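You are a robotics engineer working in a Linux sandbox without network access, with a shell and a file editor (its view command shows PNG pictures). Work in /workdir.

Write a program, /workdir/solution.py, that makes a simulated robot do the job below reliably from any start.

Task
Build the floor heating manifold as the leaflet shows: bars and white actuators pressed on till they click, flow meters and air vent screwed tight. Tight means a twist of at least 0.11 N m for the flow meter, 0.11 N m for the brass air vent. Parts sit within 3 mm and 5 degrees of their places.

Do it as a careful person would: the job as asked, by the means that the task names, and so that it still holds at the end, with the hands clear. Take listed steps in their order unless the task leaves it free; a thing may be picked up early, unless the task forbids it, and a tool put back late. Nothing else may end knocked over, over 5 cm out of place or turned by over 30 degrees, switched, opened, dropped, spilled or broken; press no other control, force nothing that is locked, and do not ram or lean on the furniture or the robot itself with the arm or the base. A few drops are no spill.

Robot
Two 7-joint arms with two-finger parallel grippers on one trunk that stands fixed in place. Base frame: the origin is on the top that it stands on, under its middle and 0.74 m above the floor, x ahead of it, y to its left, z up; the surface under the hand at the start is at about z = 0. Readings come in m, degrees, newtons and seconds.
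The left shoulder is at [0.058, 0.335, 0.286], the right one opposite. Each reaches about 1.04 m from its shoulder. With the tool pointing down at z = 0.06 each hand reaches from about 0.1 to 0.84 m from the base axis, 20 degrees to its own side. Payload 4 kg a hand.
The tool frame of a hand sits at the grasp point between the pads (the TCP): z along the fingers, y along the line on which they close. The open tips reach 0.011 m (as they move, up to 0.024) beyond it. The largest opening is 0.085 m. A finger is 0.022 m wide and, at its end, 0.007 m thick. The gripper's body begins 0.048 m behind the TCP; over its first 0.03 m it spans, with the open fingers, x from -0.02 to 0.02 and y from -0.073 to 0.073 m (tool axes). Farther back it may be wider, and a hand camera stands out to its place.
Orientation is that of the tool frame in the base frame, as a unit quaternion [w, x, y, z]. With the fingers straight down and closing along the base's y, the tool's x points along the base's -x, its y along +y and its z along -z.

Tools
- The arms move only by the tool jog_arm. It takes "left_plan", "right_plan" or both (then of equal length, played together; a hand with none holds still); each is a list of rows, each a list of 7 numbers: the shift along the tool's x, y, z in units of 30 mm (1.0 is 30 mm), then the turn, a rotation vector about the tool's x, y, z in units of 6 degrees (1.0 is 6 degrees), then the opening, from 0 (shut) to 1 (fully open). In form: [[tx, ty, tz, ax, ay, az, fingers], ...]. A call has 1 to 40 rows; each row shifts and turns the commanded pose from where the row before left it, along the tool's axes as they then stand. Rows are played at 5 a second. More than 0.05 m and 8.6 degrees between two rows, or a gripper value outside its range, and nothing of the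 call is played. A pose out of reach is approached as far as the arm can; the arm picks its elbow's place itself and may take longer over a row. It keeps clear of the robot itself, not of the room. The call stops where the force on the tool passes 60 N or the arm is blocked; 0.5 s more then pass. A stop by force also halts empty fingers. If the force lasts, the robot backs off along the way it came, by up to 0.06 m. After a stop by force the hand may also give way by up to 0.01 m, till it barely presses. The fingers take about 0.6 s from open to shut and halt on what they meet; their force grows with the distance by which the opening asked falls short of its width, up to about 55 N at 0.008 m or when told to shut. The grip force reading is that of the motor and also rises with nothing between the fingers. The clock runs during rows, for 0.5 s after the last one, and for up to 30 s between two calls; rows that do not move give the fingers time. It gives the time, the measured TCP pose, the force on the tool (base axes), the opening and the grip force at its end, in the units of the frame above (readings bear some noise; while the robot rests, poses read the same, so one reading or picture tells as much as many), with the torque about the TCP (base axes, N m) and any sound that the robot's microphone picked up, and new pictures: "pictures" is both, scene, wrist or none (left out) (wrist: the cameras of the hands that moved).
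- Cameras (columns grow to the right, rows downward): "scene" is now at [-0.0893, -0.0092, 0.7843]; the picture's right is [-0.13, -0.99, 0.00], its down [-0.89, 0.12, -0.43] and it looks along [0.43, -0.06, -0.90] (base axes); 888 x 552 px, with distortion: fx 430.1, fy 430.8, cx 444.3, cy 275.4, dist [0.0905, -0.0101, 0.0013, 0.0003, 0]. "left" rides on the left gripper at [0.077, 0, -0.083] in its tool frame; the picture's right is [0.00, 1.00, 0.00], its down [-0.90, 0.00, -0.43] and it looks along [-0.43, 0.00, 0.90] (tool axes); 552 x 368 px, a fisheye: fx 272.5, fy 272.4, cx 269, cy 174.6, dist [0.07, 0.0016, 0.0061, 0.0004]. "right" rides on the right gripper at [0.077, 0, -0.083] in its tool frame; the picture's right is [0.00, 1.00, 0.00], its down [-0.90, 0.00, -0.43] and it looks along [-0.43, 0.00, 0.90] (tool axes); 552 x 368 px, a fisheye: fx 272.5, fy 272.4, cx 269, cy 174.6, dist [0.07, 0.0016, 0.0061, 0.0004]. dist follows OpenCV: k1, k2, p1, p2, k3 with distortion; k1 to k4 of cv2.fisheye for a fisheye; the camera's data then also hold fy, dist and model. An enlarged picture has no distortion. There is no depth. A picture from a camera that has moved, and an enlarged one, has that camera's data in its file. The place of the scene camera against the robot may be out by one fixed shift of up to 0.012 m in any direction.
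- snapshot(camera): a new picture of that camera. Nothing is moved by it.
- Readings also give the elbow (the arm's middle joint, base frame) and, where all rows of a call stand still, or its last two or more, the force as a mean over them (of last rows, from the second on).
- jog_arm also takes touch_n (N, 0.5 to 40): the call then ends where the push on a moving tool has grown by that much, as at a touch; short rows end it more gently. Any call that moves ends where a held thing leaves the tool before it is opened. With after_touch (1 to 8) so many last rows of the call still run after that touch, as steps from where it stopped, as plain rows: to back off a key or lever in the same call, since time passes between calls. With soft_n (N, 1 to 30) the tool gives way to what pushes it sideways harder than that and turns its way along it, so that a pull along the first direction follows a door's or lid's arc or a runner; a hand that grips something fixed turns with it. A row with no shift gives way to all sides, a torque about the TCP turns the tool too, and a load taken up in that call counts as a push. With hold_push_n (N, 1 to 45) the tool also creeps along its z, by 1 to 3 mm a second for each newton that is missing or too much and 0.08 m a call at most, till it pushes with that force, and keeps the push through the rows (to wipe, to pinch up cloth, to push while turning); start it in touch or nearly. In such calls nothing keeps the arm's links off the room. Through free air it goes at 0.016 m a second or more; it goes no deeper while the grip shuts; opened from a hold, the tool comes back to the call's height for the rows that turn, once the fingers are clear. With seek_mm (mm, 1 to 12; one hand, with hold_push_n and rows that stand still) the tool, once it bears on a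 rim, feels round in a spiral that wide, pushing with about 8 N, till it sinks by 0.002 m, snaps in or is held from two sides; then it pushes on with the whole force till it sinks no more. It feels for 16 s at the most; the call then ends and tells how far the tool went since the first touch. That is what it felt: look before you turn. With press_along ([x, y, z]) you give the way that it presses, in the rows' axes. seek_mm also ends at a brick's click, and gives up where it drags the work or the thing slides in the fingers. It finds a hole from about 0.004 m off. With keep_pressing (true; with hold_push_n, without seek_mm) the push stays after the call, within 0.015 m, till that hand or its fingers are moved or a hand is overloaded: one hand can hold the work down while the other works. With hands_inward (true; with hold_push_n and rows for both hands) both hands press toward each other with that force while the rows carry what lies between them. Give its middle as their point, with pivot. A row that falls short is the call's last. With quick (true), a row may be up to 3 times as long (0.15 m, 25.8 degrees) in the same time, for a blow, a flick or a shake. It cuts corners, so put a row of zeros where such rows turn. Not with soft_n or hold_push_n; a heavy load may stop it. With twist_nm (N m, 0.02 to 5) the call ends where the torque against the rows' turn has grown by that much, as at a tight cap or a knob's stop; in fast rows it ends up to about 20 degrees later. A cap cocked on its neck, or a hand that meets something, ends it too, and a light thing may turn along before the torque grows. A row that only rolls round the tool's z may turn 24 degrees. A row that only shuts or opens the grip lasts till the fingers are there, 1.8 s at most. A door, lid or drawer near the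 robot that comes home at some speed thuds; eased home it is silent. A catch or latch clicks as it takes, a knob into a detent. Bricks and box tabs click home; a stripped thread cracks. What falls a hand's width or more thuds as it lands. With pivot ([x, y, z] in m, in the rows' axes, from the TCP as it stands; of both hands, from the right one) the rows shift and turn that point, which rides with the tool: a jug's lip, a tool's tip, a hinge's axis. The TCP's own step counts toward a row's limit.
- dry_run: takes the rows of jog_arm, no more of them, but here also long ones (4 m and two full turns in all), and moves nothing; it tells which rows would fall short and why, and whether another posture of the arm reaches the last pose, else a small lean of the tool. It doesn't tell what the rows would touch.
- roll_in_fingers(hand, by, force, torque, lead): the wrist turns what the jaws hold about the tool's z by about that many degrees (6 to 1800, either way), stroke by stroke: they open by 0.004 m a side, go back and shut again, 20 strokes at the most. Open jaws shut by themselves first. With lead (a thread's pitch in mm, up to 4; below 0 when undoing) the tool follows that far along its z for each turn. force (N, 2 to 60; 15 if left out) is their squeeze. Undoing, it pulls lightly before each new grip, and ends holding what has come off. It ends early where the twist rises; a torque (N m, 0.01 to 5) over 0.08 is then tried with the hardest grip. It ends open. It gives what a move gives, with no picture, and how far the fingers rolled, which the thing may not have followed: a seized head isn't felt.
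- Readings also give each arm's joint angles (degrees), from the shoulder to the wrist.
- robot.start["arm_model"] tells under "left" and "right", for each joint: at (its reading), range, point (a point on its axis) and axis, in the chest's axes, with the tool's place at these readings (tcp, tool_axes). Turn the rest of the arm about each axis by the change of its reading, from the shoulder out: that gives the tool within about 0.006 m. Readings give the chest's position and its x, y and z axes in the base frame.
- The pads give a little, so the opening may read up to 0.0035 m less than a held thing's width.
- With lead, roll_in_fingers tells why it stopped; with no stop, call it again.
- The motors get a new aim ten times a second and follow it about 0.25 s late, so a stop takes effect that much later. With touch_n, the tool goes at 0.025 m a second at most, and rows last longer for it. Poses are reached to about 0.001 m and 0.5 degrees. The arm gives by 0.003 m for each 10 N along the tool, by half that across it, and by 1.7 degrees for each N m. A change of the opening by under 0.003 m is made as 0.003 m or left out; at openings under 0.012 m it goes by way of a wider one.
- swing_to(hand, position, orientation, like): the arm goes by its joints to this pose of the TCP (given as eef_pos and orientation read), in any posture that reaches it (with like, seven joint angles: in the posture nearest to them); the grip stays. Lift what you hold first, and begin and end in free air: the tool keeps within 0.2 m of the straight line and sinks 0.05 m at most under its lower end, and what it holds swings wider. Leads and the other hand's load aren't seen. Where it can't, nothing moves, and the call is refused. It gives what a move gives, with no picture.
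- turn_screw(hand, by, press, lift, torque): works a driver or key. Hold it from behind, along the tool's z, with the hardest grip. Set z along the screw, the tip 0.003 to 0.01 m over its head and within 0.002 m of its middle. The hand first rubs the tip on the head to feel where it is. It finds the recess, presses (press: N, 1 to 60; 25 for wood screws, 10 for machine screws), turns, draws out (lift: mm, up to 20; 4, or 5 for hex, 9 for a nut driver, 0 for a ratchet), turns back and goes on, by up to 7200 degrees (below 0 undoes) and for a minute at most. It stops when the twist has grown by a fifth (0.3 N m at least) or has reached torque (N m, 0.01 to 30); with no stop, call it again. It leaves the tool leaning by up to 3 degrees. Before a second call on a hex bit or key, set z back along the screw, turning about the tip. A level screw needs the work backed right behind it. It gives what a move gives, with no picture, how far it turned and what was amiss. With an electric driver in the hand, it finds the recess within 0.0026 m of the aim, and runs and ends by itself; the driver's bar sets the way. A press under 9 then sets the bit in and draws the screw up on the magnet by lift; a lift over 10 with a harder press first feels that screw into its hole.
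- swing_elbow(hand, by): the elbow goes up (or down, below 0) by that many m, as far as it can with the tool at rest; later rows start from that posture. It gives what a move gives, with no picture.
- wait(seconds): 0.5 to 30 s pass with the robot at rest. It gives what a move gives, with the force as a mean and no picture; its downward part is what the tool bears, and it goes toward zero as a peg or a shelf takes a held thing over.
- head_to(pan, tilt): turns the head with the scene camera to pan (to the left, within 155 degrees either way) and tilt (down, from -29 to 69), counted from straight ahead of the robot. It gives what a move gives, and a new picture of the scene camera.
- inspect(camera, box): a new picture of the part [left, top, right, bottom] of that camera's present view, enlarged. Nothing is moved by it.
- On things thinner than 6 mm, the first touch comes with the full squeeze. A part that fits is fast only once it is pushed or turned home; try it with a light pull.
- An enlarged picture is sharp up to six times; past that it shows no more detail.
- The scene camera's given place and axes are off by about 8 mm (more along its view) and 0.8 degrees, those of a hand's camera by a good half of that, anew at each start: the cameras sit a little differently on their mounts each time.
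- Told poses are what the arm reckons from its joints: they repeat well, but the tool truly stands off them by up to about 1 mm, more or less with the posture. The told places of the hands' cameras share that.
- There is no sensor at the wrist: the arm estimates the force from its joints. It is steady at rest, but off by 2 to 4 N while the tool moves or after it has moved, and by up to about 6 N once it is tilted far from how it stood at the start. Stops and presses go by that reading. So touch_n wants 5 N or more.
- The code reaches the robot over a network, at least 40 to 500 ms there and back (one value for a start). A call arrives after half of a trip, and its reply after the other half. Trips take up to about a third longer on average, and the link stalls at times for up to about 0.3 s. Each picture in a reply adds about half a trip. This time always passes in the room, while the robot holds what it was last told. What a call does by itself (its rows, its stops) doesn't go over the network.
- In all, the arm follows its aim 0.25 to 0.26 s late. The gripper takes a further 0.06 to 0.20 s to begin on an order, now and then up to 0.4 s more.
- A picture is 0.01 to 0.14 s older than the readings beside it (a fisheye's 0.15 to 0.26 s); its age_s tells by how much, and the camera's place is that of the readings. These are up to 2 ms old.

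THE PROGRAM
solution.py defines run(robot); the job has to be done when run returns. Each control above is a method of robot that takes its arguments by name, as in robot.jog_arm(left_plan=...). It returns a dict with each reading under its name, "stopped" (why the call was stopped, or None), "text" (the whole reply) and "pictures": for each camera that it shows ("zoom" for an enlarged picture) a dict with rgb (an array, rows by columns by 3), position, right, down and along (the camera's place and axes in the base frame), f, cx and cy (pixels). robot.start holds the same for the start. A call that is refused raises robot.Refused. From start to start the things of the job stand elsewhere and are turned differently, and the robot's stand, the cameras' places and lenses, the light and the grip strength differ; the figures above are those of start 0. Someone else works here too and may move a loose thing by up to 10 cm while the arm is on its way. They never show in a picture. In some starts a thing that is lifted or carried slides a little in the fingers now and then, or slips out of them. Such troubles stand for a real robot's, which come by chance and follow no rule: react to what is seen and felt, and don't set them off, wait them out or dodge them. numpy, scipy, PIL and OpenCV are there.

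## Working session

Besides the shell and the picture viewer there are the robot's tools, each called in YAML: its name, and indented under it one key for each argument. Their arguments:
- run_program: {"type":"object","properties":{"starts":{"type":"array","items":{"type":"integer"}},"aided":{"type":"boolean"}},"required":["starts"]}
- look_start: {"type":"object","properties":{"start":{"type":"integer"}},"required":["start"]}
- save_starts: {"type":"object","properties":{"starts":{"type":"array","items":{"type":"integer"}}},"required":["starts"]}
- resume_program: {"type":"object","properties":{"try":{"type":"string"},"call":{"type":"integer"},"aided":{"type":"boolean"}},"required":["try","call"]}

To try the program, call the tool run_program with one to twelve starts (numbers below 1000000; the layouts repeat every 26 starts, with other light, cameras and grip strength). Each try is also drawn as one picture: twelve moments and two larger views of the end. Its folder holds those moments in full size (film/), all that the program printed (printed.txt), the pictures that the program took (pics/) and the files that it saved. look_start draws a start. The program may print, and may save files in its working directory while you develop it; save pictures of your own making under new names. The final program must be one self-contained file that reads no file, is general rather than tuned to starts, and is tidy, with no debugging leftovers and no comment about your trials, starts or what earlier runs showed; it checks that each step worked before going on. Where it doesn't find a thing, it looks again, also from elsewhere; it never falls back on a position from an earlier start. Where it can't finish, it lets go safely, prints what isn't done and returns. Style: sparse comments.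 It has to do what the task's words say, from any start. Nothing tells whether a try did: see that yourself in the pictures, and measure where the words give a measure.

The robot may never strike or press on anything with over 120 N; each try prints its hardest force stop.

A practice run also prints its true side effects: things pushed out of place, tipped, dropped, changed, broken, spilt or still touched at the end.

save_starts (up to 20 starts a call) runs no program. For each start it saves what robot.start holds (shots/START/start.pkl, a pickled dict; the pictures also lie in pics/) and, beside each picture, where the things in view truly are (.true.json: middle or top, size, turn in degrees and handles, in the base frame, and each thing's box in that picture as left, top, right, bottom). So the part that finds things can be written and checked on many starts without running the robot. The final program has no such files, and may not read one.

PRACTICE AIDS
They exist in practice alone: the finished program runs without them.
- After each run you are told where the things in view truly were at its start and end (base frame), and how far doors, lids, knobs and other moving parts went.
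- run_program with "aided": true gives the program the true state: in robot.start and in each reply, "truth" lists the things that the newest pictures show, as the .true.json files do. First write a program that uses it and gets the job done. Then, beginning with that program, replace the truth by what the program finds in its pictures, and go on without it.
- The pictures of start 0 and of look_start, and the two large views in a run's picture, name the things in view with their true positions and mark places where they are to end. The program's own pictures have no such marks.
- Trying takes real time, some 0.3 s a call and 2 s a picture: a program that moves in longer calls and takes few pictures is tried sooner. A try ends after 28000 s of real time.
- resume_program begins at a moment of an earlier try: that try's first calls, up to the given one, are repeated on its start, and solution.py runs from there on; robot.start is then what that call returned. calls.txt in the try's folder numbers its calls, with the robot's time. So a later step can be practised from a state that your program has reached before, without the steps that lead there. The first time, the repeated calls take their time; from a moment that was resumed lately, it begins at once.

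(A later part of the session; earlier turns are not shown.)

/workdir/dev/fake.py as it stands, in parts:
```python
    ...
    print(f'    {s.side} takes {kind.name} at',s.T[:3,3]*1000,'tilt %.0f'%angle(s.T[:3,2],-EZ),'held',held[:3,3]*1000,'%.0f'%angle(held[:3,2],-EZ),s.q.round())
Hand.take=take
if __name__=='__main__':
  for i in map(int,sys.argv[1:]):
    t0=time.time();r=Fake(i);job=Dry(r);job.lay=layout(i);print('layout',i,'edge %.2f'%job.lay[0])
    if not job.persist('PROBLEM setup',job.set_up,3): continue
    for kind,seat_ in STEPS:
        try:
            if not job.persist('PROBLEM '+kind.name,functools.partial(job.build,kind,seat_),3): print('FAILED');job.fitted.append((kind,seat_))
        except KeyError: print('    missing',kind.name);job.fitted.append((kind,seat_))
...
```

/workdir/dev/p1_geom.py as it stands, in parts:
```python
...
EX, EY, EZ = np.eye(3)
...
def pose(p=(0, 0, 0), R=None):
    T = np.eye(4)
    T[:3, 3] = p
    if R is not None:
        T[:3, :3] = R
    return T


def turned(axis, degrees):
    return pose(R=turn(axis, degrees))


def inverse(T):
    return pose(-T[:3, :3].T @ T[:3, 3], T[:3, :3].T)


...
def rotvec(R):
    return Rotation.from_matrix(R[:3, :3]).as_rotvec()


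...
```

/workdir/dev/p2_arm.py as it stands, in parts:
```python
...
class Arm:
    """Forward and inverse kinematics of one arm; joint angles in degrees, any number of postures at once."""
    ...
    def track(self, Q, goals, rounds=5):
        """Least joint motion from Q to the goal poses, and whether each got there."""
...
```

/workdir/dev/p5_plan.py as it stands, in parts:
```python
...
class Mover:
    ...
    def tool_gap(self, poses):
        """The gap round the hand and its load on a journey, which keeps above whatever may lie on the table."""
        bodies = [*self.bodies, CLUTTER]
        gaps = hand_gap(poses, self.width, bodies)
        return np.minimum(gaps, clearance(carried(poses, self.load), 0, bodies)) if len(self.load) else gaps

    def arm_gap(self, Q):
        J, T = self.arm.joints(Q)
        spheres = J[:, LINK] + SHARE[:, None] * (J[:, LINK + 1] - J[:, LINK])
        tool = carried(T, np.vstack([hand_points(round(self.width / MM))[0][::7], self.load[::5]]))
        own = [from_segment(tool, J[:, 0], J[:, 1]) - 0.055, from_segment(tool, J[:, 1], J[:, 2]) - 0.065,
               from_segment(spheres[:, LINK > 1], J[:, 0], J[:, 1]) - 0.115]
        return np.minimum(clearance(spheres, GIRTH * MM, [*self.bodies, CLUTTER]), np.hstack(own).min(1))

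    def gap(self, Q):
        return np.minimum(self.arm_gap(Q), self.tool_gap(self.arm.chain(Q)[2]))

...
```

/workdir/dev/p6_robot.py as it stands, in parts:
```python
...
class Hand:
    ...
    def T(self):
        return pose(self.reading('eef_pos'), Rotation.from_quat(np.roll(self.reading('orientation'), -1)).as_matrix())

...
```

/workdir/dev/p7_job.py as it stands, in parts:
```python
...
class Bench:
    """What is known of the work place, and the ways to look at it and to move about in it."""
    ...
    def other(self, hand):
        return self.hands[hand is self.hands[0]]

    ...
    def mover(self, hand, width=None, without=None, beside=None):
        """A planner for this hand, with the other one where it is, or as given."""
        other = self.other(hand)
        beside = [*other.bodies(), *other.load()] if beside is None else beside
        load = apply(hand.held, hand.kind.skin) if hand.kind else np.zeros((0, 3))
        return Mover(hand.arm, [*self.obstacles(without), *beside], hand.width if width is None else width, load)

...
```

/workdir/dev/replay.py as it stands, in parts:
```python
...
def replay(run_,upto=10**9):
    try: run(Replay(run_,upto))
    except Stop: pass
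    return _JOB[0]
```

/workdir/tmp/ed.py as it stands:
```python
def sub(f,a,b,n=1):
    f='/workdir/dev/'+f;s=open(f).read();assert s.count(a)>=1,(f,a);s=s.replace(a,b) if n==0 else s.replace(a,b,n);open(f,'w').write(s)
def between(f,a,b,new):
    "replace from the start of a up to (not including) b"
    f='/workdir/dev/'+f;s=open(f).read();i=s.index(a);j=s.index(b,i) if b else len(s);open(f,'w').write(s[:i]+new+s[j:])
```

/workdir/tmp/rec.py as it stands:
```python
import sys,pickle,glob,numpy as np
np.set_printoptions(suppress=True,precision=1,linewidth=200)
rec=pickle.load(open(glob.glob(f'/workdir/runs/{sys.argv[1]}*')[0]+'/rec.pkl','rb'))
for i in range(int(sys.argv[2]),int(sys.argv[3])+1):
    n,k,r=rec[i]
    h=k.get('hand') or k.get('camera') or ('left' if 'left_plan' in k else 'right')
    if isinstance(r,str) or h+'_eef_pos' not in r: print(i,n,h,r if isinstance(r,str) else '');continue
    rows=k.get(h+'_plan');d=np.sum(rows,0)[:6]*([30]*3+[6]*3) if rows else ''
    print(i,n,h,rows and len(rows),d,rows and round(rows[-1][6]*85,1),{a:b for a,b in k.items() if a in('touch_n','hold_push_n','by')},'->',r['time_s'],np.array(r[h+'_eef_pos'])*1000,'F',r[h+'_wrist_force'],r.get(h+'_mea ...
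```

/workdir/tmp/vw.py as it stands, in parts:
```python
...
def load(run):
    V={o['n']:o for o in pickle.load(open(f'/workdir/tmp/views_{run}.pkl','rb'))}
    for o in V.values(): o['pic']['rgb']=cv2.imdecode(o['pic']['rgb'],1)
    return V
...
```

```bash
cd /workdir; export OPENBLAS_NUM_THREADS=1; cat > tmp/a.py <<'E'
exec(open('/workdir/dev/replay.py').read())
def TT(r,h): return pose(r[h+'_eef_pos'],Rotation.from_quat(np.roll(r[h+'_orientation'],-1)).as_matrix())
for run_ in('015_start0','015_start2'):
  rec=pickle.load(open(f'runs/{run_}/rec.pkl','rb'));s=rec[0][2];arm={h:Arm(s['arm_model'][h],pose(s['chest position'])) for h in('left','right')}
  last=dict(s)
  for i,(n,k,r) in enumerate(rec):
    if isinstance(r,str): continue
    if n=='roll_in_fingers':
        h=k['hand'];A,B=TT(last,h),TT(r,h);d=np.degrees(rotvec(inverse(A)@B))[2]
        q=np.array([last[h+'_joint angles']])
        for a in np.linspace(0,d,8): q,_=arm[h].track(q,A@turned(EZ,a))
        print(i,h,'roll %.0f'%d,r.get('fingers rolled'),r.get('strokes'),'dz %.1f'%((B-A)[2,3]*1000),'t %.0f'%(r['time_s']-last['time_s']),np.round(last[h+'_joint angles']),np.round(r[h+'_joint angles']),'model',q[0].round(),last[h+" joints allow a turn about the tool's z of"] if h+" joints allow a turn about the tool's z of" in last else '')
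    last.update(r)
E
python3 tmp/a.py; python3 tmp/rec.py 015_start0 168 176 | cut -c1-330;  python3 tmp/rec.py 015_start0 228 233 | cut -c1-330
```

```text
174 right roll 180 720.0 5 dz -3.6 t 50 [ 47.  28.  -0. 108.   0.  45. -18.] [  80.   34.   48.  110.  -33.   51. -165.] model [  86.   39.   60.  109.  -40.   56. -158.] [220.0, -250.0]
175 right roll -55 521.0 5 dz -1.8 t 53 [  80.   34.   48.  110.  -33.   51. -165.] [  73.   31.   37.  110.  -26.   47. -117.] model [  70.   30.   33.  109.  -23.   47. -120.] [220.0, -250.0]
234 left roll -180 720.0 5 dz -4.4 t 49 [ 56.  35.   2.  92.  -1.  52. -84.] [ 32.  42. -39.  91.  30.  58.  71.] model [  90.   47.   60.   94.  -44.   66. -227.] [310.0, -140.0]
235 left roll -60 684.0 7 dz -3.8 t 67 [ 32.  42. -39.  91.  30.  58.  71.] [ 43.  39. -21.  91.  16.  54.  22.] model [ 41.  38. -23.  91.  18.  54.  21.] [310.0, -140.0]
299 right roll 180 720.0 5 dz -2.6 t 50 [ 32.  21.  -4. 120.   2.  39.  21.] [  72.   25.   47.  122.  -27.   43. -128.] model [  77.   28.   56.  121.  -32.   47. -122.] [270.0, -230.0]
300 right roll 13 392.0 4 dz -1.0 t 42 [  72.   25.   47.  122.  -27.   43. -128.] [  79.   30.   60.  122.  -36.   47. -132.] model [  74.   27.   51.  122.  -30.   44. -138.] [270.0, -230.0]
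315 right roll -180 -721.0 6 dz 4.6 t 70 [ 35.  21.  -2. 120.   2.  39.  51.] [-14.  52. -84. 118.  58.  68. 173.] model [ -6.  36. -61. 119.  42.  51. 189.] [300.0, -200.0]
364 right roll -135 452.0 4 dz -2.2 t 33 [ 23.  17.  -7. 124.   4.  39. 117.] [ 57.  19.  36. 125. -17.  40. -85.] model [ -5.  23. -44. 123.  24.  43. 230.] [360.0, -140.0]
167 right roll -180 720.0 5 dz -2.8 t 50 [ 30.  30. -24. 107.  16.  47.  28.] [  70.   30.   33.  109.  -23.   47. -115.] model [  4.  56. -78. 106.  58.  72. 169.] [280.0, -190.0]
168 right roll -16 376.0 4 dz -0.6 t 42 [  70.   30.   33.  109.  -23.   47. -115.] [  68.   30.   31.  109.  -22.   47. -100.] model [  67.   29.   29.  109.  -20.   46. -101.] [280.0, -190.0]
183 left roll 170 -731.0 6 dz 4.5 t 68 [ 51.  30.   0. 103.   0.  44. -24.] [  90.   40.   60.  105.  -42.   56. -176.] model [ 18.  42. -54. 102.  42.  55. 108.] [260.0, -210.0]
212 left roll -179 720.0 5 dz -3.6 t 49 [  58.   36.    4.   92.   -2.   52. -113.] [ 35.  41. -33.  91.  26.  56.  44.] model [  90.   48.   62.   94.  -45.   66. -257.] [340.0, -110.0]
213 left roll 37 22.0 2 dz 0.2 t 13 [ 35.  41. -33.  91.  26.  56.  44.] [ 30.  44. -42.  91.  34.  59.  75.] model [ 30.  44. -43.  91.  34.  59.  75.] [340.0, -110.0]
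288 left roll 130 491.0 5 dz -1.5 t 52 [  61.   44.    6.   84.   -5.   52. -144.] [ 50.  45. -14.  85.  12.  52. -27.] model [ 42.  48. -29.  84.  25.  56. -37.] [360.0, -70.0]
289 left roll 0 0.0 0 dz 0.0 t 2 [ 50.  45. -14.  85.  12.  52. -27.] [ 50.  45. -14.  85.  12.  52. -27.] model [ 50.  45. -14.  85.  12.  52. -27.] [360.0, -70.0]
290 left roll 0 0.0 0 dz 0.0 t 2 [ 50.  45. -14.  85.  12.  52. -27.] [ 50.  45. -14.  85.  12.  52. -27.] model [ 50.  45. -14.  85.  12.  52. -27.] [360.0, -70.0]
291 left roll 0 0.0 0 dz 0.0 t 2 [ 50.  45. -14.  85.  12.  52. -27.] [ 50.  45. -14.  85.  12.  52. -27.] model [ 50.  45. -14.  85.  12.  52. -27.] [360.0, -70.0]
168 jog_arm right 2 [ 3.4  0.1 14.3 -0.3  0.2  0.4] 0.0 {} -> 368.6 [352.5 -19.2 130. ] F [0.4, -0.9, -1.1]  w 0.016 []
169 jog_arm right 6 [ 4.2  0.1 14.8  0.   0.6 -0.3] 0.0 {'touch_n': 8} -> 370.2 [351.9 -19.6 123.9] F [0.4, -1.5, 0.7]  w 0.016 ["stopped in row 5 (right hand): the force on the tool changed by as much as was asked; the commanded pose now lies on the row's line, as far along as t"]
170 jog_arm right 20 [ -1.8  29.1   0.6  34.6  -0.7 135.6] 0.0 {'hold_push_n': 8} -> 374.8 [337.7 -36.7 123. ] F [-0.7, -0.9, 5.9]  w 0.016 []
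171 jog_arm right 1 [0. 0. 0. 0. 0. 0.] 25.0 {} -> 376.4 [337.7 -36.7 123.1] F [-0.7, 0.7, 0.3] [-0.95, 0.54, 0.35] w 0.0252 []
172 jog_arm right 21 [  -3.4   -8.8    1.7  -17.7    6.8 -138.9] 25.0 {} -> 381.4 [340.9 -25.1 119.2] F [-0.6, -0.1, 0.8]  w 0.0252 []
173 jog_arm right 1 [ 1.2  0.8 -3.8 -0.1  0.1  0.3] 25.0 {} -> 382.2 [342.2 -25.7 123.4] F [-0.6, -1.2, 0.0]  w 0.0252 []
174 roll_in_fingers right None  None {'by': 720} -> 432.6 [342.1 -25.7 119.8] F [0.3, 0.7, 0.0] [0.15, 0.74, 0.01] w 0.0245 ['fingers rolled: 720.0', 'strokes: 5']
175 roll_in_fingers right None  None {'by': 720} -> 485.9 [342.1 -25.6 118. ] F [0.0, -0.4, -2.2] [-0.11, -0.23, -2.29] w 0.0245 ['fingers rolled: 521.0', 'strokes: 5', 'stopped: the twist at the wrist rose to the torque asked for']
176 jog_arm right 5 [ -0.9  -0.3 -90.    0.    0.    0. ] 24.5 {} -> 487.5 [342.4 -25.6 207.9] F [0.8, 0.5, 0.2]  w 0.0245 []
228 jog_arm left 2 [ 0.3  0.7 13.6  0.  -0.2  0.4] 0.0 {} -> 579.5 [347.  -71.4 140. ] F [-0.6, -1.3, 1.1]  w 0.016 []
229 jog_arm left 5 [ 0.5  0.3 14.3  0.  -0.2 -0.1] 0.0 {'touch_n': 8} -> 581.1 [347.5 -71.3 128.3] F [-0.8, 0.6, 4.7]  w 0.016 []
230 jog_arm left 20 [ -2.   18.5  -0.1   2.6   1.  140. ] 0.0 {'hold_push_n': 8} -> 585.7 [337.9 -80.9 128.1] F [-1.2, 3.2, 7.6]  w 0.016 []
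231 jog_arm left 1 [0. 0. 0. 0. 0. 0.] 25.0 {} -> 587.1 [337.8 -80.7 128. ] F [-0.1, -0.4, -0.9] [-0.24, -0.4, -0.96] w 0.0252 []
232 jog_arm left 21 [  -1.3   -4.8   -0.    -1.9   -0.4 -140. ] 25.0 {} -> 591.9 [340.9 -76.  123.9] F [-1.5, -2.3, 0.6]  w 0.0252 []
233 jog_arm left 1 [ 0.4 -0.8 -4.2  0.   0.4  0.4] 25.0 {} -> 592.7 [341.  -74.6 128. ] F [-1.7, -2.0, 0.4]  w 0.0252 []
```

```bash
cd /workdir; export OPENBLAS_NUM_THREADS=1; python3 - <<'E'
exec(open('tmp/ed.py').read())
sub('fake.py',"Hand.take=take\n","""Hand.take=take
_travel=Bench.travel
def travel(s,hand,ways):
    try: return _travel(s,hand,ways)
    except Trouble:
        m=s.mover(hand);print('   PROBLEM travel from',sys._getframe(1).f_code.co_name,hand.side,'n',len(ways),'q',hand.q.round(),'gap',m.arm_gap(np.array([hand.q]))*1000,m.tool_gap(hand.T[None])*1000,'other',s.other(hand).T[:3,3]*1000,s.other(hand).T[:3,2],s.other(hand).q.round(),[(q.round(),m.gap(np.array([q]))*1000) for _,_,q in ways[:2]]);raise
Bench.travel=travel
""")
E
(python3 dev/fake.py 4 16 > tmp/f0.txt 2>&1 &  python3 dev/fake.py 23 > tmp/f1.txt 2>&1; wait); cat tmp/f0.txt tmp/f1.txt | grep -B1 "PROBLEM travel" | cut -c1-330
```

```text
    right takes actuator at [ 340.  -264.1  148.1] tilt 60 held [-0.   0.  51.1] 0 [-36.  40.  -0. 126. -49.  69. -12.]
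   PROBLEM travel from grip left n 102 q [-27.  -6.   0.  92.   0.  95.  27.] gap [30.] [30.] other [ 300. -389.  420.] [-0.  0. -1.] [-14.  -9.   0.  94.   0.  95.  14.] [(array([  78.,   61.,    0.,   37.,   -0.,   82., -121.]), array([16.2])), (array([  82.,   61.,   14.,   38.,  -12.,   83., -117.]), array([16.2]))]
PROBLEM actuator: no way was found for the left hand
   PROBLEM travel from grip left n 102 q [-27.  -6.   0.  92.   0.  95.  27.] gap [30.] [30.] other [ 300. -389.  420.] [-0.  0. -1.] [-14.  -9.   0.  94.   0.  95.  14.] [(array([  78.,   61.,    0.,   37.,   -0.,   82., -121.]), array([16.2])), (array([  82.,   61.,   14.,   38.,  -12.,   83., -117.]), array([16.2]))]
--
    left takes air vent at [357.2 107.8 150.7] tilt 53 held [-0.   0.  55.1] 0 [ -0.  38.  -0. 115. -51.  67. -27.]
   PROBLEM travel from set_on left n 0 q [ -0.  38.  -0. 115. -51.  67. -27.] gap [30.] [30.] other [ 300. -649.  420.] [-0.  0. -1.] [-53.  12.   0.  72.  -0.  96.  53.] []
PROBLEM air vent: no way was found for the left hand
   PROBLEM travel from set_on left n 0 q [ -0.  38.  -0. 115. -51.  67. -27.] gap [30.] [30.] other [ 300. -649.  420.] [-0.  0. -1.] [-53.  12.   0.  72.  -0.  96.  53.] []
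PROBLEM air vent: no way was found for the left hand
   PROBLEM travel from set_on left n 0 q [ -0.  38.  -0. 115. -51.  67. -27.] gap [30.] [30.] other [ 300. -649.  420.] [-0.  0. -1.] [-53.  12.   0.  72.  -0.  96.  53.] []
```

```bash
cd /workdir; wc -l dev/*.py; cat dev/build.sh
```

```text
    79 dev/base0.py
    97 dev/dims.py
    19 dev/dims2.py
    35 dev/dims3.py
    37 dev/dims4.py
    44 dev/exp1.py
    48 dev/exp2.py
    14 dev/exp3.py
    24 dev/exp4.py
    87 dev/explore.py
    84 dev/fake.py
    71 dev/hook.py
    16 dev/kin_check.py
    22 dev/lib.py
    12 dev/mklay.py
    89 dev/old_shapes.py
    65 dev/p1_geom.py
    94 dev/p2_arm.py
   220 dev/p3_shapes.py
   282 dev/p4_vision.py
   267 dev/p5_plan.py
   149 dev/p6_robot.py
   565 dev/p7_job.py
    35 dev/replay.py
     9 dev/t1.py
    18 dev/t2.py
    22 dev/t3.py
    31 dev/t4.py
    21 dev/tri.py
  2556 total
#!/bin/bash
cd /workdir/dev; cat p1_geom.py p2_arm.py p3_shapes.py p4_vision.py p5_plan.py p6_robot.py p7_job.py > ../solution.py
[ "$1" = final ] || cat hook.py >> ../solution.py
python3 -m py_compile ../solution.py && wc -l ../solution.py
```

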